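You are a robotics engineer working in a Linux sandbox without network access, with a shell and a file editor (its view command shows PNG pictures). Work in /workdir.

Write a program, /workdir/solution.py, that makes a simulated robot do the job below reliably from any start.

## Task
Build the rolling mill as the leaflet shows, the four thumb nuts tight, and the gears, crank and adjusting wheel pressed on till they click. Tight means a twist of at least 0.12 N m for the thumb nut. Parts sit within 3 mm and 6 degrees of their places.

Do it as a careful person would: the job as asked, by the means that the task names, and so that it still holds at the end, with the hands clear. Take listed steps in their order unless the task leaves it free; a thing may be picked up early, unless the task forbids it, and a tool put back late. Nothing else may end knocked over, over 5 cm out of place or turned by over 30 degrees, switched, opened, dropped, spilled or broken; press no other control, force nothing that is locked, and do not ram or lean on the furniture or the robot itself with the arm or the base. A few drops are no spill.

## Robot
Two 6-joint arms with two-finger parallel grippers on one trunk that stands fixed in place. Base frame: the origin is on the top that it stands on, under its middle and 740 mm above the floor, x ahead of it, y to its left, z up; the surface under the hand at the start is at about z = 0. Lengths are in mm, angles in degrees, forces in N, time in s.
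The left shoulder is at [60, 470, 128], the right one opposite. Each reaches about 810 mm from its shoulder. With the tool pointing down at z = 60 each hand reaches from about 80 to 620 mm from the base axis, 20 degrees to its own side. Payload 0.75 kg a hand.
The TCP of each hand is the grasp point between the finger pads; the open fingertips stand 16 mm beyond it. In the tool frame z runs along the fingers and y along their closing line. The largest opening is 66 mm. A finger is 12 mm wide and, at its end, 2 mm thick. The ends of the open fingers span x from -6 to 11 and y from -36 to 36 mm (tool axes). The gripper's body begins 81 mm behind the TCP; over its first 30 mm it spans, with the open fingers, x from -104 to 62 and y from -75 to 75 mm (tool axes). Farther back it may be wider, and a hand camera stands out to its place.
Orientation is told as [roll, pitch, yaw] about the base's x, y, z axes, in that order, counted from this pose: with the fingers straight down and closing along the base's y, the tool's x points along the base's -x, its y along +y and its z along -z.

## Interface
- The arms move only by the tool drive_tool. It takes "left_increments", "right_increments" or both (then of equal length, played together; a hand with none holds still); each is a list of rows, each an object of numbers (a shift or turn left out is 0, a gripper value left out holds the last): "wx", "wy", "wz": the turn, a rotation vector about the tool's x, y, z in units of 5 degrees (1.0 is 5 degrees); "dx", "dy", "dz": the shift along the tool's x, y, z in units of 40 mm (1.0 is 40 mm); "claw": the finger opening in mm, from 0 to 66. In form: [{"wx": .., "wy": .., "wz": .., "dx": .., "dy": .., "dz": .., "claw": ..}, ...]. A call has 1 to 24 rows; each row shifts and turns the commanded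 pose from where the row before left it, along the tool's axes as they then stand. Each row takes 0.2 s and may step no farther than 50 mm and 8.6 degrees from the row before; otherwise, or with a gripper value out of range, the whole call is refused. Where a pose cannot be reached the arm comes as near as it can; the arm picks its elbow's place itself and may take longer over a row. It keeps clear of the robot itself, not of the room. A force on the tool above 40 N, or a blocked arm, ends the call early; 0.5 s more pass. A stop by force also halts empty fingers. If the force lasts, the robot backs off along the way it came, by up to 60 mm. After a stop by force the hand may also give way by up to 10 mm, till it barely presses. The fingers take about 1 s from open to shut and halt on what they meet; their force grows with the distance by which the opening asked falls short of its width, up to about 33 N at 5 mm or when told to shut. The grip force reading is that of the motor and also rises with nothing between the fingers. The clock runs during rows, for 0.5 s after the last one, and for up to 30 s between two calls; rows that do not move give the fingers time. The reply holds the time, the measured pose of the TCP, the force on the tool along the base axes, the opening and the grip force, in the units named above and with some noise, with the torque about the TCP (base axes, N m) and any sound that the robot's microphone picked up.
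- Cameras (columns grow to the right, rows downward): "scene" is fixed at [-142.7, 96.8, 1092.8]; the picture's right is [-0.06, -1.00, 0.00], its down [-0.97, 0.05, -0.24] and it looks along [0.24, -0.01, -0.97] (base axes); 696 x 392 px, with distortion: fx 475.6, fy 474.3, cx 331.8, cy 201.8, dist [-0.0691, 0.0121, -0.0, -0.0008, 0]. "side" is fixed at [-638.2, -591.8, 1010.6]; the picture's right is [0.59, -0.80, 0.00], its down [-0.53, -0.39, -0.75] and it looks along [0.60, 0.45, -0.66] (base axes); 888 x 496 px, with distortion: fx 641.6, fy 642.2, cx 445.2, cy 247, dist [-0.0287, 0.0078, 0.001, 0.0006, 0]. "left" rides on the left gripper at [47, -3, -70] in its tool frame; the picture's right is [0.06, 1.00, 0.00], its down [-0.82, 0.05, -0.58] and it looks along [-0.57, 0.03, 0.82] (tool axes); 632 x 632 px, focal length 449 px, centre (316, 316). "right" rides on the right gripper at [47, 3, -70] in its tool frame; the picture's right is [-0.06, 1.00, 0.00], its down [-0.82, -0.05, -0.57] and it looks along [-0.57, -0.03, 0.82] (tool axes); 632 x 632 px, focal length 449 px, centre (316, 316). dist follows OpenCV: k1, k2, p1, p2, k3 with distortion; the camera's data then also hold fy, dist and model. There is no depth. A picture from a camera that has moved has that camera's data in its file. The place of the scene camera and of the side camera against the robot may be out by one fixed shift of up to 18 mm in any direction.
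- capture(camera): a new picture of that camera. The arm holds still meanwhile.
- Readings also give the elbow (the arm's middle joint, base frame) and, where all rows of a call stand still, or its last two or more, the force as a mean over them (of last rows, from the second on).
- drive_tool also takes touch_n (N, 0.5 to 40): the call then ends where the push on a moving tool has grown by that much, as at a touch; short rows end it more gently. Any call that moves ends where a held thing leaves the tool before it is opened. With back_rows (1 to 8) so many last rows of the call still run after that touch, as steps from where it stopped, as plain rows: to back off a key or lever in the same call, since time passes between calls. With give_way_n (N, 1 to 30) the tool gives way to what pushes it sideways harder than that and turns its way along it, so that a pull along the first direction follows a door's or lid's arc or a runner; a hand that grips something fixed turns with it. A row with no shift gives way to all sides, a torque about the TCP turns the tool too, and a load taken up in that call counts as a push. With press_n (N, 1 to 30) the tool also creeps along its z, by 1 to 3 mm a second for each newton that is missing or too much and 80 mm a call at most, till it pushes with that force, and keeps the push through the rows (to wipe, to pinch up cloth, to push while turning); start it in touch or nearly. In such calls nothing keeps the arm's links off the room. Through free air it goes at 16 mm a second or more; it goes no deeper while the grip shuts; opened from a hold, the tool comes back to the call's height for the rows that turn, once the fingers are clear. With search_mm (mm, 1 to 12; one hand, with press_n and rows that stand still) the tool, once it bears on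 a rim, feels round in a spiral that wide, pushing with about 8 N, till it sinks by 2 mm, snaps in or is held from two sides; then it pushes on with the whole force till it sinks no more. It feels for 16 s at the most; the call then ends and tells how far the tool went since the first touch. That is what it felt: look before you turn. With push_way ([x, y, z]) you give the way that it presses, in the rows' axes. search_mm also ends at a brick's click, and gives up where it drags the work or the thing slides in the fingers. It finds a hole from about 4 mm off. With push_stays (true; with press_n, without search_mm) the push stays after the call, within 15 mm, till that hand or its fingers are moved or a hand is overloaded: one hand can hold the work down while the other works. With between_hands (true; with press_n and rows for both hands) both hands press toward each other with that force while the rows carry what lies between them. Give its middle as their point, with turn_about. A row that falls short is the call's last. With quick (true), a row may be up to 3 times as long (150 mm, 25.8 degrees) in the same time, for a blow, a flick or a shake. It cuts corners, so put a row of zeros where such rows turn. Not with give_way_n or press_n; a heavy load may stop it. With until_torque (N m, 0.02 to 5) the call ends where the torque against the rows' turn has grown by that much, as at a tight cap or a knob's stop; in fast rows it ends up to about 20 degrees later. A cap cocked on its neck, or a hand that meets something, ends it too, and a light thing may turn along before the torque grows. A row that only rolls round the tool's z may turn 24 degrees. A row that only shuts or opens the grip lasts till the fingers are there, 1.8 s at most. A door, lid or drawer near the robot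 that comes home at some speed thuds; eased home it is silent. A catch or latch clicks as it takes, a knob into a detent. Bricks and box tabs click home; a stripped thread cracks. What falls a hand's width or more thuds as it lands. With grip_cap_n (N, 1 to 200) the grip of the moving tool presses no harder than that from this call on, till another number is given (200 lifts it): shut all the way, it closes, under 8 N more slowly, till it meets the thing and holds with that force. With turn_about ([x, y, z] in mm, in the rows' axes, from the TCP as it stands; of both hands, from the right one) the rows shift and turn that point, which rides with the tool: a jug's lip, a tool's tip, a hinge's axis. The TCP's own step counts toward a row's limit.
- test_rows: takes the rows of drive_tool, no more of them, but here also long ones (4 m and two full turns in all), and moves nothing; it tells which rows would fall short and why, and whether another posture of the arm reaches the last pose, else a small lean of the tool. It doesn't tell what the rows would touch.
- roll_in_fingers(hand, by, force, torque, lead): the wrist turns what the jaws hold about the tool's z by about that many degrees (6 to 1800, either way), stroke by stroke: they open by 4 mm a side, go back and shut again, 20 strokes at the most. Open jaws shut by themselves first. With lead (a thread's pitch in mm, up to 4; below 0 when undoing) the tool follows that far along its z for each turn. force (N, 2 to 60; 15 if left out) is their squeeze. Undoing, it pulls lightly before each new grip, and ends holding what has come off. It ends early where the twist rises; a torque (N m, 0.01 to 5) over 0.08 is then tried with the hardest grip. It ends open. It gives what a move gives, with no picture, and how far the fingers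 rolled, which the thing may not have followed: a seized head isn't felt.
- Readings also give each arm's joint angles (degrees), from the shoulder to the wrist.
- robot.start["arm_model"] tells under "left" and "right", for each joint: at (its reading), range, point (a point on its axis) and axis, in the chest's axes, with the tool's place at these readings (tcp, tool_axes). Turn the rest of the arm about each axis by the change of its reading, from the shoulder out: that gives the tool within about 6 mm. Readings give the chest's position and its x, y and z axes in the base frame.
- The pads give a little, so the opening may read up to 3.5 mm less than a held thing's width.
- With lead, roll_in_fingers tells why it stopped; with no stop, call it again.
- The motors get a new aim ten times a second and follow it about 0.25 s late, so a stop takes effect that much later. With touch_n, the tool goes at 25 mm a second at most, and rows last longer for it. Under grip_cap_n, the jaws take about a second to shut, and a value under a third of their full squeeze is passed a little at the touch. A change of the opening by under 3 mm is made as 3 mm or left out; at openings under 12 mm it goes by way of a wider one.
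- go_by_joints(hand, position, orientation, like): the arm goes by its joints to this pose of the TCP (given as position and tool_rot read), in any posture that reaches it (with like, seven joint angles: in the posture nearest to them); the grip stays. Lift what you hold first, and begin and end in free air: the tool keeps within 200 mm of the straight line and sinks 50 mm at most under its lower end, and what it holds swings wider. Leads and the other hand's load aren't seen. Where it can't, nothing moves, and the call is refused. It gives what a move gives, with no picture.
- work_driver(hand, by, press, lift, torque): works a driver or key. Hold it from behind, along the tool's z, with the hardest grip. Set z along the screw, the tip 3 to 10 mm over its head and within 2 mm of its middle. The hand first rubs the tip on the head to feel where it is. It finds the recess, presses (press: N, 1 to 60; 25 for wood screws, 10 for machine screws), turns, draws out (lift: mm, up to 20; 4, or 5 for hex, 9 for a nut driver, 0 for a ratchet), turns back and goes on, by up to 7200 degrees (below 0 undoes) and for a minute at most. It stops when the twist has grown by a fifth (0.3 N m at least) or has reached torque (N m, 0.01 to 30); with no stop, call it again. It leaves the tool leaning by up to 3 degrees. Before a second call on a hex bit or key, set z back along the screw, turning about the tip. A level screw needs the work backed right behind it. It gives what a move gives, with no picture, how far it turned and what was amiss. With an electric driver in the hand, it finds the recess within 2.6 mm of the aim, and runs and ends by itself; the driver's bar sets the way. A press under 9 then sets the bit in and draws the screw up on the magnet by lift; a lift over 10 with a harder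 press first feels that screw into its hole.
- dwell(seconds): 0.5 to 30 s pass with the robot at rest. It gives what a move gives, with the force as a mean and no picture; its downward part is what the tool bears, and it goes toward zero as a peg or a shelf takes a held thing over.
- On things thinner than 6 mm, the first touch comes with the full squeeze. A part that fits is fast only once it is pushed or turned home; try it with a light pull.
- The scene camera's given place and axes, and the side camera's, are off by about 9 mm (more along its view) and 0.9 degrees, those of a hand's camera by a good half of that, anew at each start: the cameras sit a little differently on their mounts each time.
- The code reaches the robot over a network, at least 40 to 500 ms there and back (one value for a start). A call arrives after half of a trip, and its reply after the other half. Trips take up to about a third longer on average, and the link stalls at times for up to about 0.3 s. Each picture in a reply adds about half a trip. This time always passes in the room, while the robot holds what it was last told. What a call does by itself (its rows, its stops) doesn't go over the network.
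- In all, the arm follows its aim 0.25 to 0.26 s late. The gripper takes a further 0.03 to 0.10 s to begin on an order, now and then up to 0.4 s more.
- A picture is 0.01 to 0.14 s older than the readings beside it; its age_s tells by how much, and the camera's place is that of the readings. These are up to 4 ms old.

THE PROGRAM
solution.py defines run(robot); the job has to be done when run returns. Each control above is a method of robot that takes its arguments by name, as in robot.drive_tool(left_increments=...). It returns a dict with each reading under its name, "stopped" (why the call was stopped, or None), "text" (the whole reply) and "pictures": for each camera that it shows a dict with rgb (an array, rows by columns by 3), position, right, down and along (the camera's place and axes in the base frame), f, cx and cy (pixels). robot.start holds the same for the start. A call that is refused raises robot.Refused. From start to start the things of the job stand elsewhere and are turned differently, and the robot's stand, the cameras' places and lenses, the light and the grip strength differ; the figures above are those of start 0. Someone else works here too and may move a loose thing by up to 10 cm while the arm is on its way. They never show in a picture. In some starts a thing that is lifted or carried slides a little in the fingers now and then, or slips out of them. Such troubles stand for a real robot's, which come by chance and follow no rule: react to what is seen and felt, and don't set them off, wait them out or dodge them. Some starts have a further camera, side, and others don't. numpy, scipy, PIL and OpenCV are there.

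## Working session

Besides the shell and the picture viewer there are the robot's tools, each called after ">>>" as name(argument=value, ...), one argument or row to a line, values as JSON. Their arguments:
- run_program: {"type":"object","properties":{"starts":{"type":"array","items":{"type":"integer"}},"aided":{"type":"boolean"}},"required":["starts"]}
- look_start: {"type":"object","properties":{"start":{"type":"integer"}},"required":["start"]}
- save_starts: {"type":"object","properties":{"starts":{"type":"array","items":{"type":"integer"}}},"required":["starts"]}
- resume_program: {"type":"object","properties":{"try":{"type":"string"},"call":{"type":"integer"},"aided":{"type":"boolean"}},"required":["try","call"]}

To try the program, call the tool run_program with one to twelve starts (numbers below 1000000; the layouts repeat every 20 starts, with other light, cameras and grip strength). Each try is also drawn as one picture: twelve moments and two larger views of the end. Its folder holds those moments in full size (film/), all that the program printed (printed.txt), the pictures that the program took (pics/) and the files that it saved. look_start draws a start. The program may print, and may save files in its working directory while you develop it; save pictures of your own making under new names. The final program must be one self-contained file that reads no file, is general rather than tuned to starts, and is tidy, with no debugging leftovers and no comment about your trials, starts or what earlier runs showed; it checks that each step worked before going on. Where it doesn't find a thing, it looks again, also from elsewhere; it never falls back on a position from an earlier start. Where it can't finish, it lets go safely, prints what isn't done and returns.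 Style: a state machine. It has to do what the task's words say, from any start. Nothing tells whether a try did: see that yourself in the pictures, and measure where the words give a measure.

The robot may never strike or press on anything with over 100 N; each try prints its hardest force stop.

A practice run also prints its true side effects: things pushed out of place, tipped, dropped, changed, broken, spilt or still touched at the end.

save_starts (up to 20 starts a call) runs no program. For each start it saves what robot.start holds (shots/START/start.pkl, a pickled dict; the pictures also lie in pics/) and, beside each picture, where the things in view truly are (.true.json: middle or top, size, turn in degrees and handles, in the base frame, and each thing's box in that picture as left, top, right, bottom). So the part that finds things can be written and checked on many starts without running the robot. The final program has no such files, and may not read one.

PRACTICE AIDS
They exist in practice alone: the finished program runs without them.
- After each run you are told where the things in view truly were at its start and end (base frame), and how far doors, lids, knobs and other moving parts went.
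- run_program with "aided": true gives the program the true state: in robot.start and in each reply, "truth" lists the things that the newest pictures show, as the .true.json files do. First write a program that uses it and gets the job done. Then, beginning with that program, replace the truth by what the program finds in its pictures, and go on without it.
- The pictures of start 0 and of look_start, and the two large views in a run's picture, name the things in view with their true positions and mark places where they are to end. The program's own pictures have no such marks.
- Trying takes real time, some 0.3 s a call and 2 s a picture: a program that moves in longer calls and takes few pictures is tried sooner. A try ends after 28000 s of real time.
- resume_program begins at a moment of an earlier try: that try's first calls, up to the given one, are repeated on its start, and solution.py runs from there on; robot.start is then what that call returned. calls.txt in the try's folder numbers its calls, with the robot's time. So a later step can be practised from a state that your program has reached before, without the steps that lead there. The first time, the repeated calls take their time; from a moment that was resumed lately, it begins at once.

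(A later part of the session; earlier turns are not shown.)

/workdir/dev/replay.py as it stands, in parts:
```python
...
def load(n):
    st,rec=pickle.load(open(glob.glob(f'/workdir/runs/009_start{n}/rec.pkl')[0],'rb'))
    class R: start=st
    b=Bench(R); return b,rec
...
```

>>> run_program(
  starts=[20,26,23],
)

```text
start 20: the program ran to its end; ended at 368 s after 223 calls; force stops 0; side effects: none; picture: runs/016_start20/film.png
truly, at the start (base frame, mm): mill frame middle [129.0, 60.0, 73.0], turned -80.0 degrees; bottom bearing middle [68.0, 297.0, 16.0], turned -90.0 degrees; bottom bearing middle [153.0, 297.0, 16.0], turned -90.0 degrees; spacer bearing middle [68.0, 245.0, 23.0], turned -90.0 degrees; spacer bearing middle [153.0, 245.0, 23.0], turned -90.0 degrees; pressure block middle [67.0, 193.0, 17.0], turned -90.0 degrees; pressure block middle [152.0, 193.0, 17.0], turned -90.0 degrees; plain roller middle [210.0, -248.0, 22.0], turned -5.0 degrees; grooved roller middle [276.0, -246.0, 22.0], turned -5.0 degrees; yoke middle [234.0, 244.0, 22.0], turned -90.0 degrees; thumb nut middle [36.0, -149.0, 13.0], turned -95.0 degrees; thumb nut middle [31.0, -201.0, 13.0], turned -95.0 degrees; thumb nut middle [26.0, -252.0, 13.0], turned -95.0 degrees; thumb nut middle [21.0, -304.0, 13.0], turned -95.0 degrees; gear middle [151.0, -163.0, 13.0], turned -95.0 degrees; gear middle [145.0, -229.0, 13.0], turned -95.0 degrees
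truly, at the end (base frame, mm): mill frame middle [129.0, 60.0, 73.0], turned -80.0 degrees; bottom bearing middle [68.0, 297.0, 16.0], turned -90.0 degrees; bottom bearing middle [153.0, 297.0, 16.0], turned -90.0 degrees; spacer bearing middle [68.0, 245.0, 23.0], turned -90.0 degrees; spacer bearing middle [153.0, 245.0, 23.0], turned -90.0 degrees; pressure block middle [67.0, 193.0, 17.0], turned -90.0 degrees; pressure block middle [152.0, 193.0, 17.0], turned -90.0 degrees; plain roller middle [210.0, -248.0, 22.0], turned -5.0 degrees; grooved roller middle [276.0, -246.0, 22.0], turned -5.0 degrees; yoke middle [234.0, 244.0, 22.0], turned -90.0 degrees; thumb nut middle [36.0, -149.0, 13.0], turned -95.0 degrees; thumb nut middle [31.0, -201.0, 13.0], turned -95.0 degrees; thumb nut middle [26.0, -252.0, 13.0], turned -95.0 degrees; thumb nut middle [21.0, -304.0, 13.0], turned -95.0 degrees; gear middle [151.0, -163.0, 13.0], turned -95.0 degrees; gear middle [145.0, -229.0, 13.0], turned -95.0 degrees
real 405 s, 223 calls

start 26: the program ran to its end; ended at 371 s after 223 calls; force stops 0; side effects: none; picture: runs/016_start26/film.png
truly, at the start (base frame, mm): mill frame middle [169.0, -1.0, 73.0], turned -61.0 degrees; bottom bearing middle [69.0, 294.0, 16.0], turned -103.0 degrees; bottom bearing middle [152.0, 275.0, 16.0], turned -103.0 degrees; spacer bearing middle [58.0, 243.0, 23.0], turned -103.0 degrees; spacer bearing middle [141.0, 225.0, 23.0], turned -103.0 degrees; pressure block middle [47.0, 192.0, 17.0], turned -103.0 degrees; pressure block middle [130.0, 174.0, 17.0], turned -103.0 degrees; plain roller middle [216.0, -251.0, 22.0], turned -3.0 degrees; grooved roller middle [282.0, -246.0, 22.0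], turned -3.0 degrees; yoke middle [220.0, 207.0, 22.0], turned -103.0 degrees; thumb nut middle [38.0, -158.0, 13.0], turned -93.0 degrees; thumb nut middle [36.0, -210.0, 13.0], turned -93.0 degrees; thumb nut middle [33.0, -262.0, 13.0], turned -93.0 degrees; thumb nut middle [30.0, -314.0, 13.0], turned -93.0 degrees; gear middle [154.0, -169.0, 13.0], turned -93.0 degrees; gear middle [150.0, -234.0, 13.0], turned -93.0 degrees
truly, at the end (base frame, mm): mill frame middle [169.0, -1.0, 73.0], turned -61.0 degrees; bottom bearing middle [69.0, 294.0, 16.0], turned -103.0 degrees; bottom bearing middle [152.0, 275.0, 16.0], turned -103.0 degrees; spacer bearing middle [58.0, 243.0, 23.0], turned -103.0 degrees; spacer bearing middle [141.0, 225.0, 23.0], turned -103.0 degrees; pressure block middle [47.0, 192.0, 17.0], turned -103.0 degrees; pressure block middle [130.0, 174.0, 17.0], turned -103.0 degrees; plain roller middle [216.0, -251.0, 22.0], turned -3.0 degrees; grooved roller middle [282.0, -246.0, 22.0], turned -3.0 degrees; yoke middle [220.0, 207.0, 22.0], turned -103.0 degrees; thumb nut middle [38.0, -158.0, 13.0], turned -93.0 degrees; thumb nut middle [36.0, -210.0, 13.0], turned -93.0 degrees; thumb nut middle [33.0, -262.0, 13.0], turned -93.0 degrees; thumb nut middle [30.0, -314.0, 13.0], turned -93.0 degrees; gear middle [154.0, -169.0, 13.0], turned -93.0 degrees; gear middle [150.0, -234.0, 13.0], turned -93.0 degrees
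real 417 s, 223 calls

start 23: the program ran to its end; ended at 375 s after 223 calls; force stops 0; side effects: none; picture: runs/016_start23/film.png
truly, at the start (base frame, mm): mill frame middle [154.0, 36.0, 73.0], turned -103.0 degrees; bottom bearing middle [73.0, 296.0, 16.0], turned -96.0 degrees; bottom bearing middle [158.0, 287.0, 16.0], turned -96.0 degrees; spacer bearing middle [67.0, 244.0, 23.0], turned -96.0 degrees; spacer bearing middle [152.0, 235.0, 23.0], turned -96.0 degrees; pressure block middle [62.0, 193.0, 17.0], turned -96.0 degrees; pressure block middle [146.0, 183.0, 17.0], turned -96.0 degrees; plain roller middle [196.0, -239.0, 22.0], turned 4.0 degrees; grooved roller middle [261.0, -226.0, 22.0], turned 4.0 degrees; yoke middle [232.0, 226.0, 22.0], turned -96.0 degrees; thumb nut middle [9.0, -168.0, 13.0], turned -86.0 degrees; thumb nut middle [12.0, -219.0, 13.0], turned -86.0 degrees; thumb nut middle [15.0, -271.0, 13.0], turned -86.0 degrees; thumb nut middle [19.0, -323.0, 13.0], turned -86.0 degrees; gear middle [125.0, -164.0, 13.0], turned -86.0 degrees; gear middle [129.0, -230.0, 13.0], turned -86.0 degrees
truly, at the end (base frame, mm): mill frame middle [154.0, 36.0, 73.0], turned -103.0 degrees; bottom bearing middle [73.0, 296.0, 16.0], turned -96.0 degrees; bottom bearing middle [158.0, 287.0, 16.0], turned -96.0 degrees; spacer bearing middle [67.0, 244.0, 23.0], turned -96.0 degrees; spacer bearing middle [152.0, 235.0, 23.0], turned -96.0 degrees; pressure block middle [62.0, 193.0, 17.0], turned -96.0 degrees; pressure block middle [146.0, 183.0, 17.0], turned -96.0 degrees; plain roller middle [196.0, -239.0, 22.0], turned 4.0 degrees; grooved roller middle [261.0, -226.0, 22.0], turned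 4.0 degrees; yoke middle [232.0, 226.0, 22.0], turned -96.0 degrees; thumb nut middle [9.0, -168.0, 13.0], turned -86.0 degrees; thumb nut middle [12.0, -219.0, 13.0], turned -86.0 degrees; thumb nut middle [15.0, -271.0, 13.0], turned -86.0 degrees; thumb nut middle [19.0, -323.0, 13.0], turned -86.0 degrees; gear middle [125.0, -164.0, 13.0], turned -86.0 degrees; gear middle [129.0, -230.0, 13.0], turned -86.0 degrees
real 415 s, 223 calls
```

```bash
cd /workdir && cat > /tmp/a.py <<'E'
import pickle,numpy as np,glob,sys
np.set_printoptions(precision=2,suppress=True,linewidth=200)
O=sum([pickle.load(open(f,'rb')) for f in glob.glob('runs/%s*/d.pkl'%sys.argv[1])],[])
for k in dict.fromkeys(o[0] for o in O):
    E=np.array([o[1] for o in O if o[0]==k]); r=np.sqrt((E**2).mean(0))
    print('%-10s'%k,'x',r[:,0],'\n           y',r[:,1],'z',r[-3:,2].mean().round(1),'ang',r[-3:,3:].mean(0),'\n           sorted',np.sort(np.hypot(E[:,-2,0],E[:,-2,1])).round(1))
E
python3 /tmp/a.py 016
```

```text
lsq1       x [0.68 1.12 0.71 0.59 0.6  0.81 0.49 0.47 0.51] 
           y [1.1  0.55 0.58 0.65 0.52 0.67 0.46 0.48 0.83] z 1.6 ang [0.41 0.46 0.34] 
           sorted [0.3 0.4 0.4 0.4 0.4 0.4 0.5 0.6 0.6 1.  1.1 1.2]
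lsq.6      x [0.42 0.62 0.62 0.71 0.3  0.32 0.58 0.36 0.38] 
           y [0.86 0.65 0.54 0.56 0.68 0.45 0.54 0.59 0.72] z 1.1 ang [0.38 0.43 0.28] 
           sorted [0.3 0.4 0.5 0.5 0.6 0.6 0.6 0.6 0.8 0.8 0.9 1.1]
slack2     x [1.11 1.11 1.01 0.82 0.58 0.76 0.38 0.44 0.56] 
           y [0.99 0.81 0.47 0.44 0.62 0.62 0.54 0.49 0.7 ] z 1.0 ang [0.15 0.13 0.14] 
           sorted [0.4 0.4 0.4 0.4 0.5 0.5 0.5 0.5 0.7 0.7 1.  1.3]
cart       x [0.96 0.99 1.02 1.   0.87 0.7  0.69 0.6  0.6 ] 
           y [1.42 0.88 0.59 0.48 0.37 0.53 0.43 0.35 0.6 ] z 1.4 ang [0.13 0.14 0.16] 
           sorted [0.2 0.3 0.5 0.5 0.6 0.7 0.7 0.7 0.9 0.9 0.9 1. ]
slack1slow x [1.34 0.79 0.86 0.87 0.6  0.31 0.5  0.76 0.82] 
           y [0.86 0.6  0.64 0.67 0.57 0.76 0.74 0.34 0.48] z 1.4 ang [0.22 0.22 0.17] 
           sorted [0.2 0.2 0.2 0.3 0.3 0.4 0.4 0.5 0.6 0.6 1.2 2.3]
```

```bash
cd /workdir; ls; ls src dev; wc -l src/*.py dev/*.py; cat src/00_head.py src/10_geometry.py src/20_shape.py src/30_parts.py
```

```text
dev
pics
runs
shots
solution.py
src
start0
dev:
armplot.py
base.py
build.py
dplot.py
geo0.py
geo1.py
hooks.py
kin.py
lib0.py
lib1.py
mont.py
replay.py
sagfit.py
sfm.py
show.py
x_collect.py
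x_fric.py
x_run.py
x_survey.py

src:
00_head.py
10_geometry.py
20_shape.py
30_parts.py
40_view.py
50_belief.py
55_joints.py
60_hand.py
70_bench.py
80_steps.py
90_machine.py
   17 src/00_head.py
   74 src/10_geometry.py
  125 src/20_shape.py
  154 src/30_parts.py
  209 src/40_view.py
   80 src/50_belief.py
   74 src/55_joints.py
  255 src/60_hand.py
  204 src/70_bench.py
   55 src/80_steps.py
  157 src/90_machine.py
   17 dev/armplot.py
   24 dev/base.py
    6 dev/build.py
   12 dev/dplot.py
   10 dev/geo0.py
   45 dev/geo1.py
   93 dev/hooks.py
   22 dev/kin.py
   17 dev/lib0.py
   50 dev/lib1.py
   14 dev/mont.py
   24 dev/replay.py
   22 dev/sagfit.py
   70 dev/sfm.py
    7 dev/show.py
   18 dev/x_collect.py
   22 dev/x_fric.py
    1 dev/x_run.py
   12 dev/x_survey.py
 1890 total
"""Builds the rolling mill of the leaflet with two soft-jointed arms.

Every thing is found by fitting its edges in the hand cameras' pictures.  One Kalman filter holds
the things' poses together with the errors of the arms and cameras, so each part is aimed at its
place as the hand that holds it sees both.  A state machine takes the leaflet's steps in order and
checks each before the next.  Lengths are in mm, angles in degrees, forces in N.
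"""

import dataclasses
import functools
import itertools

import cv2
import numpy as np
from scipy.spatial.transform import Rotation


# ---------------------------------------------------------------- geometry

X, Y, Z = np.eye(3)


def unit(v):
    return v / np.maximum(np.linalg.norm(v, axis=-1, keepdims=True), 1e-9)


def turn(axis, degrees):
    """A 4 x 4 turn about an axis through the origin."""
    pose = np.eye(4)
    pose[:3, :3] = cv2.Rodrigues(np.asarray(axis, float) * np.radians(degrees))[0]
    return pose


def shift(x=0.0, y=0.0, z=0.0):
    pose = np.eye(4)
    pose[:3, 3] = x, y, z
    return pose


def inverse(pose):
    back = np.eye(4)
    back[:3, :3] = pose[:3, :3].T
    back[:3, 3] = -pose[:3, :3].T @ pose[:3, 3]
    return back


def apply(pose, points):
    return points @ pose[:3, :3].T + pose[:3, 3]


def from_twist(twist):
    """The pose for six numbers: a shift in mm and a rotation vector in degrees."""
    return shift(*twist[:3]) @ turn(twist[3:], 1.0)


def to_twist(pose):
    return np.r_[pose[:3, 3], Rotation.from_matrix(pose[:3, :3]).as_rotvec(degrees=True)]


def apart(a, b):
    """Distance and angle between two poses."""
    twist = to_twist(inverse(a) @ b)
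    return np.linalg.norm(twist[:3]), np.linalg.norm(twist[3:])


def between(a, b, share):
    return a @ from_twist(share * to_twist(inverse(a) @ b))


def heading(pose):
    return np.degrees(np.arctan2(pose[1, 0], pose[0, 0]))


def wrapped(degrees, period=360.0):
    return (degrees + period / 2) % period - period / 2


def spread(*sigmas):
    return np.diag(np.square(np.array(sigmas, float)))


def carried(pose):
    """Takes a small twist in the axes of `pose` to the same motion in its parent's axes."""
    rot = pose[:3, :3]
    return np.block([[rot, np.radians(np.cross(pose[:3, 3], rot.T).T)], [np.zeros((3, 3)), rot]])


def raised(pose, height):
    return shift(z=height) @ pose


# ---------------------------------------------------------------- shapes

class Shape:
    """A thing as the camera finds it: points along its edges, and solids that hide what lies behind."""

    def __init__(self, spacing=1.5):
        self.spacing = spacing
        self.runs = []
        self.boxes = []
        self.rods = []

    def count(self, length):
        return max(2, int(length / self.spacing))

    def add(self, points, along, outward=(0, 0, 0), radius=0.0, side=0, weight=1.0, bright=0):
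        """`bright` is 1 where the edge's left, seen from outside, is the brighter side, and -1 for its right."""
        n = len(points)
        self.runs.append(np.column_stack([
            points, np.broadcast_to(along, (n, 3)), np.broadcast_to(outward, (n, 3)),
            np.tile([radius, side, weight, len(self.runs), bright], (n, 1))]))

    def line(self, a, b, **kind):
        a, b = np.array(a, float), np.array(b, float)
        n = self.count(np.linalg.norm(b - a))
        self.add(a + np.outer((np.arange(n) + 0.5) / n, b - a), unit(b - a), **kind)

    def loop(self, corners, **kind):
        for a, b in zip(corners, corners[1:] + corners[:1]):
            self.line(a, b, **kind)

    def ring(self, axis, centre, radius, arc=(0, 360), **kind):
        u, v = np.eye(3)[(axis + 1) % 3], np.eye(3)[(axis + 2) % 3]
        pieces = max(1, round((arc[1] - arc[0]) / 90))
        ends = np.radians(np.linspace(*arc, pieces + 1))
        for first, last in zip(ends, ends[1:]):
            n = self.count(1.3 * radius * (last - first)) + 1
            angle = (first + (last - first) * (np.arange(n) + 0.5) / n)[:, None]
            self.add(centre + radius * (np.cos(angle) * u + np.sin(angle) * v),
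                     np.cos(angle) * v - np.sin(angle) * u, **kind)

    def solid(self, low, high, inset=0.3):
        self.boxes.append((np.array(low, float) + inset, np.array(high, float) - inset))

    def box(self, low, high, rounding=0.0, foot=0.5, weight=1.0):
        """A block with its twelve edges; `foot` weighs those that it stands on."""
        self.solid(low, high, 0.3 + 0.35 * rounding)
        core = np.array([np.add(low, rounding), np.subtract(high, rounding)])
        for axis, first, second in itertools.product(range(3), (0, 1), (0, 1)):
            ends, outward = core.copy(), np.zeros(3)
            for other, end in (((axis + 1) % 3, first), ((axis + 2) % 3, second)):
                ends[:, other] = core[end, other]
                outward[other] = 2 * end - 1
            share = foot if outward[2] < 0 else 1.0
            if share:
                self.line(*ends, outward=unit(outward), radius=rounding, weight=weight * share)

    def rod(self, axis, start, length, radius, rims=(1.0, 1.0), weight=1.0):
        """A cylinder with its two flanks and, as `rims` weighs them, its two rims."""
        start = np.array(start, float)
        end = start + length * np.eye(3)[axis]
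        self.rods.append((axis, start, length, radius))
        for side in (-1, 1) if weight else ():
            self.line(start, end, radius=radius, side=side, weight=weight)
        for centre, share in zip((start, end), rims):
            if share:
                self.ring(axis, centre, radius, weight=share)

    def table(self):
        return np.vstack(self.runs)

    def core(self):
        """A few points spread through the thing's body."""
        edges = self.table[::len(self.table) // 60, :3]
        points = np.vstack([edges.mean(axis=0) + share * (edges - edges.mean(axis=0)) for share in (0.8, 0.45)])
        points = points[self.distance(points) < 0]
        return points[::len(points) // 20]

    def outline(self, eye):
        """Where the edges lie as seen from `eye`: points, directions, and which of them face it."""
        points, along, outward = self.table[:, 0:3], self.table[:, 3:6], self.table[:, 6:9]
        radius, side = self.table[:, 9:10], self.table[:, 10:11]
        sight = eye - points
        sight -= along * np.sum(sight * along, axis=1, keepdims=True)
        sine = np.minimum(radius / np.maximum(np.linalg.norm(sight, axis=1, keepdims=True), 1e-6), 1)
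        sight = unit(sight)
        across = np.cross(along, sight)
        lean = np.sum(across * outward, axis=1, keepdims=True)
        across = across * np.where(side, side, np.sign(lean)) * np.sqrt(1 - sine ** 2) + sight * sine
        grazed = (side != 0) | (np.abs(lean) > 0.707)
        facing = grazed[:, 0] | (np.sum(sight * outward, axis=1) >= 0)
        return points + radius * np.where(grazed, across, outward), along, facing

    def hides(self, points, eye):
        """Which of the points this thing's solids keep from `eye`."""
        way = eye - points + 1e-7
        first = 0.5 / np.linalg.norm(way, axis=1)
        hidden = np.zeros(len(points), bool)
        for low, high in self.boxes:
            a, b = (low - points) / way, (high - points) / way
            hidden |= np.maximum(np.minimum(a, b).max(1), first) < np.minimum(np.maximum(a, b).min(1), 1)
        for axis, start, length, radius in self.rods:
            others = [(axis + 1) % 3, (axis + 2) % 3]
            offset, flat = (points - start)[:, others], way[:, others]
            square = np.sum(flat ** 2, axis=1)
            middle = -np.sum(offset * flat, axis=1) / square
            depth = middle ** 2 - (np.sum(offset ** 2, axis=1) - (radius - 0.25) ** 2) / square
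            half = np.sqrt(np.maximum(depth, 0))
            a = (start[axis] + 0.25 - points[:, axis]) / way[:, axis]
            b = a + (length - 0.5) / way[:, axis]
            hidden |= (np.maximum.reduce([middle - half, np.minimum(a, b), first])
                       < np.minimum(np.minimum(middle + half, np.maximum(a, b)), 1))
        return hidden

    def distance(self, points):
        """How far the points lie from this thing's solids."""
        gaps = [np.maximum(low - points, points - high) for low, high in self.boxes]
        for axis, start, length, radius in self.rods:
            offset = np.roll(points - start, -axis, axis=-1)
            gaps.append(np.stack([np.abs(offset[..., 0] - length / 2) - length / 2,
                                  np.hypot(offset[..., 1], offset[..., 2]) - radius], axis=-1))
        return np.min([np.linalg.norm(np.maximum(gap, 0), axis=-1) + np.minimum(gap.max(axis=-1), 0) for gap in gaps], axis=0)


# ---------------------------------------------------------------- the mill's parts
# Upright parts have their origin under their middle, rollers in the middle of the barrel.
# The frame's x runs along the rollers to the drive side; its nameplate faces -y.

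POSTS = list(itertools.product((-40, 40), (-22, 22)))
POST_TOP = 145.2
TRAY_FLOOR = 6.0


def frame_shape(posts):
    shape = Shape(2.0)
    shape.box((-61.8, -54.8, 0), (61.8, 54.8, 10), rounding=1.3)
    shape.box((-51.3, -33.1, 6), (51.3, 33.1, 50), rounding=3.4, foot=0)
    shape.loop([(x, -33.2, z) for x, z in ((-35.2, 17.8), (35.2, 17.8), (35.2, 43.3), (-35.2, 43.3))])
    for x, y in itertools.product((-48, 48), (-44, 44)):
        shape.loop([(x + 6.26 * np.sin(a), y + 6.26 * np.cos(a), 17) for a in np.arange(6) * np.pi / 3])
        shape.rod(2, (x, y, 10), 7, 5.6, rims=(0, 0), weight=0)
    for x, y in posts:
        shape.rod(2, (x, y, 50), 82, 4, rims=(0, 0))
        shape.rod(2, (x, y, 132), POST_TOP - 132.7, 4, rims=(0, 0), weight=0.5)
        shape.ring(2, (x, y, POST_TOP), 3, weight=1.5)
    return shape


def block_shape(height, notch_below, notch_above):
    shape = Shape()
    half, end, notch = 8.9, 29.85, 7.4
    shape.solid((-9, -notch - 1, notch * notch_below), (9, notch + 1, height - notch * notch_above))
    for side in (-1, 1):
        shape.solid((-9, min(side * notch, side * 30), 0), (9, max(side * notch, side * 30), height))
        shape.ring(2, (0, side * 22, height - 1), 4.4, bright=-1, weight=1.5)
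        for y in (-end, end):
            shape.line((side * half, y, 0), (side * half, y, height))
    for z, notched, arc, weight in ((0, notch_below, (0, 180), 0.6), (height, notch_above, (180, 360), 1.0)):
        for first, last in ((-end, -notch), (notch, end)) if notched else ((-end, end),):
            shape.loop([(-half, first, z), (half, first, z), (half, last, z), (-half, last, z)], weight=weight)
        for x in (-half, half) if notched else ():
            shape.ring(0, (x, 0, z), notch, arc)
    return shape


def roller_shape(tip):
    shape = Shape()
    shape.rod(0, (-29.5, 0, 0), 59, 15.9)
    shape.rod(0, (-52, 0, 0), 22.5, 7, rims=(1, 0))
    shape.rod(0, (29.5, 0, 0), 21.5, 7, rims=(0, 1))
    shape.rod(0, (51, 0, 0), tip - 51, 5, rims=(0, 1))
    return shape


def groove_shape():
    shape = Shape()
    for x in (1.1, 7.1, 13.5, 16, 21.2, 24.5):
        shape.ring(0, (x, 0, 0), 15.9, (15, 165))
    return shape


def yoke_shape():
    shape = Shape()
    quarter = [(48.9, 29.9), (31.1, 29.9), (31.1, 14.9)]
    half = quarter + [(-x, y) for x, y in reversed(quarter)]
    corners = half + [(-x, -y) for x, y in half]
    shape.loop([(x, y, 0) for x, y in corners], weight=0.6)
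    shape.loop([(x, y, 11.7) for x, y in corners])
    for x, y in corners:
        shape.line((x, y, 0), (x, y, 11.7))
    for x, y in POSTS:
        shape.ring(2, (x, y, 10.8), 4.4, bright=-1, weight=1.5)
    shape.solid((-32, -15, 0), (32, 15, 11.7))
    shape.solid((-49, -30, 0), (-31, 30, 11.7))
    shape.solid((31, -30, 0), (49, 30, 11.7))
    shape.rod(2, (0, 0, 11.7), 8.3, 10.3, rims=(0.5, 1))
    shape.rod(2, (0, 0, 20), 11.3, 4, rims=(0, 0))
    shape.ring(2, (0, 0, 32), 3.3)
    return shape


def nut_shape():
    shape = Shape(1.0)
    shape.rod(2, (0, 0, 0), 12.8, 10.45, rims=(0.5, 0))
    shape.ring(2, (0, 0, 14), 9.45)
    shape.ring(2, (0, 0, 12.7), 4.3, bright=-1, weight=2)
    return shape


def add_hub(shape, foot):
    shape.rod(2, (0, 0, foot), 13.6 - foot, 10.3, rims=(0.5, 1))
    shape.ring(2, (0, 0, 13.5), 5.15, bright=-1, weight=2)


def gear_shape():
    shape = Shape(1.0)
    shape.rod(2, (0, 0, 0), 8, 16.6, rims=(0.3, 0.6), weight=0.5)
    add_hub(shape, 8)
    return shape


def crank_shape():
    shape = Shape()
    add_hub(shape, 0)
    shape.box((7, -6.9, 0), (54.7, 6.9, 6.6), rounding=1.0)
    shape.rod(2, (46.8, 0, 9), 40, 7.8, rims=(0, 0))
    shape.ring(2, (46.8, 0, 53.7), 5.5, weight=0.5)
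    return shape


def wheel_shape():
    shape = Shape(1.2)
    shape.rod(2, (0, 0, 0), 13, 10, rims=(0, 0), weight=0)
    shape.rod(2, (0, 0, 13), 10, 21.85, rims=(0.7, 1))
    shape.ring(2, (0, 0, 25.3), 20, weight=0.4)
    for angle in range(0, 360, 18):
        tick = apply(turn(Z, angle), np.array([(14, -0.45, 25.5), (18.3, -0.45, 25.5), (18.3, 0.45, 25.5), (14, 0.45, 25.5)]))
        shape.line(*tick[:2], bright=1)
        shape.line(*tick[2:], bright=1)
    return shape


@dataclasses.dataclass(eq=False)
class Kind:
    """A sort of part: its looks, the turn after which they repeat, its weight, how high its origin rests, and
    the score that a fit of it needs."""
    name: str
    shape: Shape
    colour: str
    period: float
    weight: float = 0.0
    rest: float = 0.0
    least: float = 0.55


GROOVES = groove_shape()
PLINTH = Kind("frame", frame_shape([]), "green", 360)
FRAME = Kind("frame", frame_shape(POSTS), "green", 360)
BEARING = Kind("bottom bearing", block_shape(20, False, True), "copper", 180, 1.4)
SPACER = Kind("spacer bearing", block_shape(33, True, True), "brass", 180, 2.2)
PRESSURE = Kind("pressure block", block_shape(21, True, False), "grey", 180, 1.4)
PLAIN = Kind("plain roller", roller_shape(81.5), "grey", 360, 4.2, rest=16, least=0.45)
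GROOVED = Kind("grooved roller", roller_shape(64.7), "grey", 360, 4.0, rest=16, least=0.45)
YOKE = Kind("yoke", yoke_shape(), "green", 180, 3.0)
NUT = Kind("thumb nut", nut_shape(), "brass", 0, 0.3)
GEAR = Kind("gear", gear_shape(), "grey", 0, 0.5)
CRANK = Kind("crank", crank_shape(), "red", 360, 0.6)
WHEEL = Kind("adjusting wheel", wheel_shape(), "black", 18, 0.4, least=0.5)

COLOURS = {
    # bounds on the hue, the saturation, and the brightness against the picture's median
    "green": ((95, 180), (0.09, 9), (0, 9)),
    "red": ((-35, 35), (0.12, 9), (0, 9)),
    "copper": ((20, 62), (0.12, 9), (0, 9)),
    "brass": ((54, 100), (0.15, 9), (0, 9)),
    "grey": ((-181, 181), (0, 0.2), (0.3, 9)),
    "black": ((-181, 181), (0, 0.3), (0, 1.2)),
}
```

```bash
cd /workdir; cat src/40_view.py src/50_belief.py
```

```text
# ---------------------------------------------------------------- fitting shapes to pictures

DRAWS = 1.3 * np.random.default_rng(0).standard_normal((1500, 6))


@dataclasses.dataclass
class Fit:
    """A shape's pose in one picture, how well its edges were met, and what they tell about it."""
    pose: np.ndarray
    score: float = 0.0
    seen: float = 0.0
    information: np.ndarray = None
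    pull: np.ndarray = None


class View:
    """One picture, the camera's pose, and the things known to stand in it."""

    def __init__(self, picture, pose):
        self.rgb = picture["rgb"]
        self.pose = pose
        self.focal = picture["f"]
        self.centre = np.array([picture["cx"], picture["cy"]]) - 0.5
        self.size = np.array(self.rgb.shape[1::-1])
        self.blind = np.zeros(self.rgb.shape[:2], np.uint8)
        self.standing = []
        image = cv2.GaussianBlur(np.sqrt(self.rgb.astype(np.float32) + 10), (0, 0), 0.7)
        self.slope = [cv2.Scharr(image, cv2.CV_32F, *way) for way in ((1, 0), (0, 1))]
        grain = np.percentile(np.sum(self.slope[0][::3, ::3] ** 2 + self.slope[1][::3, ::3] ** 2, axis=2), 40)
        self.slope = [s / (np.sqrt(grain) + 0.7) for s in self.slope]

    def pixels(self, points):
        """Pixels of points given in the camera's axes."""
        return points[..., :2] / np.maximum(points[..., 2:], 5.0) * self.focal + self.centre

    def project(self, points):
        return self.pixels(apply(inverse(self.pose), points))

    def shows(self, pixels, border=3):
        inside = np.all((pixels > border) & (pixels < self.size - 1 - border), axis=-1)
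        at = np.where(inside[..., None], pixels + 0.5, 0).astype(int)
        return inside & (self.blind[at[..., 1], at[..., 0]] == 0)

    def visible(self, shape, pose):
        """The edge points of a shape that this picture shows: points, directions, rows of its table."""
        eye = inverse(pose) @ self.pose[:, 3]
        points, along, facing = shape.outline(eye[:3])
        rows = np.flatnonzero(facing & self.shows(self.project(apply(pose, points))))
        mouths = points + np.abs(shape.table[:, 13:14]) * Z
        rows = rows[~shape.hides(mouths[rows], eye[:3])]
        for other, other_pose in self.standing:
            back = inverse(other_pose)
            rows = rows[~other.hides(apply(back @ pose, mouths[rows]), (back @ self.pose)[:3, 3])]
        return points[rows], along[rows], rows

    def linearise(self, pose, points, along):
        """Pixels of edge points, the edges' normals there, and how a twist of the pose moves them."""
        local = inverse(self.pose) @ pose
        placed = apply(local, points)
        pixels = self.pixels(placed)
        run = self.pixels(placed + 0.1 * along @ local[:3, :3].T) - pixels
        normals = unit(run[:, ::-1] * [1, -1])
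        depth = np.maximum(placed[:, 2:], 5.0)
        outward = -np.sum(normals * (pixels - self.centre), axis=1, keepdims=True)
        rate = np.hstack([normals * self.focal, outward]) / depth @ local[:3, :3]
        return pixels, normals, np.hstack([rate, np.radians(np.cross(points, rate))]), np.linalg.norm(run, axis=1) * 10

    def edges(self, pixels, normals, bright, reach):
        """Along each normal: the offsets at which the picture has an edge of that direction, and its clarity."""
        offsets = np.arange(-np.ceil(reach) - 1, np.ceil(reach) + 1.5, 0.5)
        line = pixels[:, None] + offsets[None, :, None] * normals[:, None]
        tangent = (normals[:, ::-1] * [1, -1])[:, None]
        gx, gy = (sum(cv2.remap(s, (line + k * tangent).astype(np.float32), None, cv2.INTER_LINEAR,
                                borderMode=cv2.BORDER_REPLICATE) for k in (-1.2, 0, 1.2)) / 3 for s in self.slope)
        nx, ny = normals[:, 0, None, None], normals[:, 1, None, None]
        rise = gx * nx + gy * ny
        height = np.linalg.norm(rise, axis=2) * (rise.sum(axis=2) * bright[:, None] >= 0)
        skew = np.linalg.norm(gx * ny - gy * nx, axis=2)[:, 1:-1]
        before, here, after = height[:, :-2], height[:, 1:-1], height[:, 2:]
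        peak = (here >= before) & (here > after) & self.shows(line[:, 1:-1], 1)
        fine = 0.25 * (before - after) / np.minimum(before - 2 * here + after, -1e-6)
        clarity = np.maximum(here - 1.5 * skew, 0) ** 2
        return offsets[1:-1] + np.clip(fine, -0.5, 0.5), np.where(peak, clarity / (clarity + 4.0), 0)

    def match(self, pixels, normals, bright, blur):
        """The likeliest edge near each point: its offset, and the trust that it earns."""
        offsets, clarity = self.edges(pixels, normals, bright, 2.5 * blur)
        likely = clarity ** 2 * np.exp(-0.5 * (offsets / blur) ** 2)
        total = likely.sum(axis=1)
        return np.sum(likely * offsets, axis=1) / (total + 1e-9), total / (total + 0.15)

    def fit(self, shape, prior, doubt, start=None, blurs=(4, 3, 2, 1.5, 1, 1, 0.8)):
        """Draws a shape onto the picture's edges, held to `prior` with the covariance `doubt`."""
        pose = prior if start is None else start
        stiffness = np.linalg.inv(doubt)
        for step, blur in enumerate(blurs):
            if step % 2 == 0:
                points, along, rows = self.visible(shape, pose)
                if len(rows) < 8:
                    return Fit(pose)
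            pixels, normals, rates, stretch = self.linearise(pose, points, along)
            offsets, trust = self.match(pixels, normals, shape.table[rows, 13], blur)
            length = shape.table[rows, 11] * np.minimum(stretch * shape.spacing, 5.0)
            runs = shape.table[rows, 12].astype(int)
            weights = length * trust
            weights = weights / (15.0 + np.bincount(runs, weights)[runs]) / (0.4 * blur) ** 2
            information = rates.T @ (rates * weights[:, None])
            pull = rates.T @ (weights * offsets)
            twist = np.linalg.solve(information + stiffness, pull - stiffness @ to_twist(inverse(prior) @ pose))
            pose = pose @ from_twist(twist)
        return Fit(pose, np.sum(length * trust) / np.sum(length), np.sum(length), information, pull - information @ twist)

    def field(self):
        """The crisp edges' directions as doubled angles, blurred so that a rough pose already meets them."""
        gx, gy = self.slope
        xx, yy, xy = np.sum(gx * gx, axis=2), np.sum(gy * gy, axis=2), np.sum(gx * gy, axis=2)
        height = np.sqrt(xx + yy)
        crisp = np.maximum(height - 0.8 * cv2.GaussianBlur(height, (0, 0), 2.5), 0) ** 2 * (self.blind == 0)
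        field = np.dstack([xx - yy, 2 * xy]) * (crisp / (crisp + 2) / (xx + yy + 1))[..., None]
        return cv2.GaussianBlur(field.astype(np.float32), (0, 0), 1.6)

    def scan(self, shape, pose, twists):
        """Rough scores of a shape at many small twists off a pose."""
        points, along, rows = self.visible(shape, pose)
        if len(rows) < 20:
            return np.zeros(len(twists))
        points, along, rows = (values[::len(rows) // 120 + 1] for values in (points, along, rows))
        _, normals, _, stretch = self.linearise(pose, points, along)
        moved = points + twists[:, None, :3] + np.cross(np.radians(twists[:, None, 3:]), points)
        field = cv2.remap(self.field, self.project(apply(pose, moved)).astype(np.float32), None, cv2.INTER_LINEAR)
        nx, ny = normals.T
        weights = shape.table[rows, 11] * np.minimum(stretch * shape.spacing, 5.0)
        return (field[..., 0] * (nx * nx - ny * ny) + field[..., 1] * 2 * nx * ny) @ weights / weights.sum()

    def locate(self, shape, prior, doubt):
        """The best fit of a shape that is expected at `prior`, begun from several likely poses."""
        points, along, rows = self.visible(shape, prior)
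        if len(rows) < 20:
            return Fit(prior)
        rates = self.linearise(prior, points, along)[2]
        root = np.linalg.cholesky(doubt)
        twists, starts = DRAWS @ root.T, []
        scores = self.scan(shape, prior, twists) - 0.001 * np.sum(DRAWS ** 2, axis=1)
        for twist in twists[np.argsort(-scores)[:40]]:
            if len(starts) < 8 and all(np.std(rates @ (twist - other)) > 1.8 for other in starts):
                starts.append(twist)
        fits = [self.fit(shape, prior, doubt)]
        fits += [self.fit(shape, prior, doubt, prior @ from_twist(twist), (2.5, 2, 1.5, 1, 1, 0.8)) for twist in starts]
        strain = [np.sum(np.linalg.solve(root, to_twist(inverse(prior) @ fit.pose)) ** 2) for fit in fits]
        return fits[np.argmax([fit.score - 0.002 * cost for fit, cost in zip(fits, strain)])]

    def marked(self, shape, pose):
        """Whether the picture has a shape's holes and ticks, or its edges if it has none of those."""
        points, along, rows = self.visible(shape, pose)
        bright = shape.table[rows, 13]
        telling = (bright != 0) | ~shape.table[:, 13].any()
        if telling.sum() < 10:
            return False
        pixels, normals, _, _ = self.linearise(pose, points[telling], along[telling])
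        return self.match(pixels, normals, bright[telling], 1.5)[1].mean() > 0.2

    def bears_out(self, kind, fit):
        """Whether a fit is good enough, and of the right colour and markings, to be a part of this kind."""
        if kind in (PLAIN, GROOVED) and self.marked(GROOVES, fit.pose) != (kind is GROOVED):
            return False
        return (fit.score > kind.least and self.marked(kind.shape, fit.pose)
                and self.coloured(kind.colour, apply(fit.pose, kind.shape.core)))

    def tones(self):
        red, green, blue = np.moveaxis(cv2.blur(self.rgb.astype(np.float32), (3, 3)) + 2, 2, 0)
        brightness = np.maximum(red, green)
        return np.dstack([np.log(red / green), np.log(green / blue), brightness / np.median(brightness[self.blind == 0])])

    def coloured(self, colour, points):
        """Whether a set of points, or each of several sets, shows a colour on average."""
        pixels = self.project(points)
        shown = self.shows(pixels)[..., None]
        at = np.where(shown, pixels + 0.5, 0).astype(int)
        tone = np.sum(self.tones[at[..., 1], at[..., 0]] * shown, axis=-2) / (shown.sum(axis=-2) + 1e-9)
        red, yellow, brightness = np.moveaxis(tone, -1, 0)
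        values = np.stack([np.degrees(np.arctan2(yellow, red)), np.hypot(red, yellow), brightness], axis=-1)
        low, high = np.transpose(COLOURS[colour])
        return (shown.mean(axis=(-2, -1)) > 0.6) & np.all((values >= low) & (values < high), axis=-1)

    def search(self, kind, low, high, level, headings, most):
        """The likeliest poses of a kind of part that rests at `level` between the corners `low` and `high`."""
        side = 44
        grid = np.array([(x, y, 0) for x in range(1 - side // 2, side // 2, 2) for y in range(1 - side // 2, side // 2, 2)])
        found = []
        for x, y in itertools.product(*(np.arange(a + side / 2, b + side / 2, side) for a, b in zip(low, high))):
            if not self.shows(self.project(grid + [x, y, level])).any():
                continue
            for angle in headings:
                pose = shift(x, y, level + kind.rest) @ turn(Z, angle)
                steps = grid[self.coloured(kind.colour, grid[:, None] + apply(pose, kind.shape.core))]
                if len(steps):
                    scores = self.scan(kind.shape, pose, np.hstack([steps @ pose[:3, :3], 0 * steps]))
                    found.append((scores.max(), shift(*steps[scores.argmax()]) @ pose))
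        poses = []
        for score, pose in sorted(found, key=lambda entry: -entry[0]):
            if score > 0.05 and all(gap > 8 or angle > 20 for gap, angle in (apart(pose, other) for other in poses)):
                poses.append(pose)
                if len(poses) == most:
                    break
        return poses


# ---------------------------------------------------------------- what is believed

PICTURE_DOUBT = spread(0.15, 0.15, 0.25, 0.05, 0.05, 0.05)


class Belief:
    """A Kalman filter over a tree of poses: joints, tools, cameras, the frame and its parts."""

    def __init__(self):
        self.nodes = []
        self.doubt = np.zeros((0, 0))

    def enlist(self, node):
        self.nodes.append(node)
        self.doubt = np.pad(self.doubt, (0, 6))
        return slice(len(self.doubt) - 6, len(self.doubt))

    def rates(self, node):
        """How the state's errors move a node, as a twist in the base frame."""
        rates = np.zeros((6, len(self.doubt)))
        while node is not None:
            rates[:, node.slot] = node.own_rates()
            node = node.parent
        return rates

    def relation(self, camera, node):
        """The rates of a node's pose as a camera sees it, and the doubt of that pose and of a picture of it."""
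        rates = carried(inverse(node.pose)) @ (self.rates(node) - self.rates(camera))
        lens = carried(inverse(node.pose) @ camera.pose)
        return rates, rates @ self.doubt @ rates.T, lens @ PICTURE_DOUBT @ lens.T

    def learn(self, camera, node, fit):
        """Takes in what a fit tells about a node and the camera that saw it."""
        rates, known, noise = self.relation(camera, node)
        surprise = fit.pull - fit.information @ to_twist(inverse(fit.pose) @ node.pose)
        gain = self.doubt @ rates.T @ np.linalg.inv(np.eye(6) + fit.information @ (known + noise))
        change = gain @ surprise
        self.doubt = self.doubt - gain @ fit.information @ rates @ self.doubt
        self.doubt = (self.doubt + self.doubt.T) / 2
        for each in self.nodes:
            each.nudge(change[each.slot])


class Node:
    """A pose that is known only roughly, relative to a parent (None for the base frame)."""

    def __init__(self, belief, parent, local, doubt):
        self.belief = belief
        self.slot = belief.enlist(self)
        self.attach(parent, local, doubt)

    def attach(self, parent, local, doubt):
        self.parent, self.local = parent, local
        self.fade(0.0, doubt)

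    def fade(self, kept, doubt):
        """Keeps only a share of what is known about this node, and adds a doubt."""
        self.belief.doubt[self.slot] *= kept
        self.belief.doubt[:, self.slot] *= kept
        self.belief.doubt[self.slot, self.slot] += doubt

    @property
    def pose(self):
        return self.local if self.parent is None else self.parent.pose @ self.local

    def own_rates(self):
        return carried(self.pose)

    def nudge(self, twist):
        self.local = self.local @ from_twist(twist)


class Thing(Node):
    """The frame or one of its parts."""

    def __init__(self, belief, kind, pose, doubt):
        super().__init__(belief, None, pose, doubt)
        self.kind = kind
```

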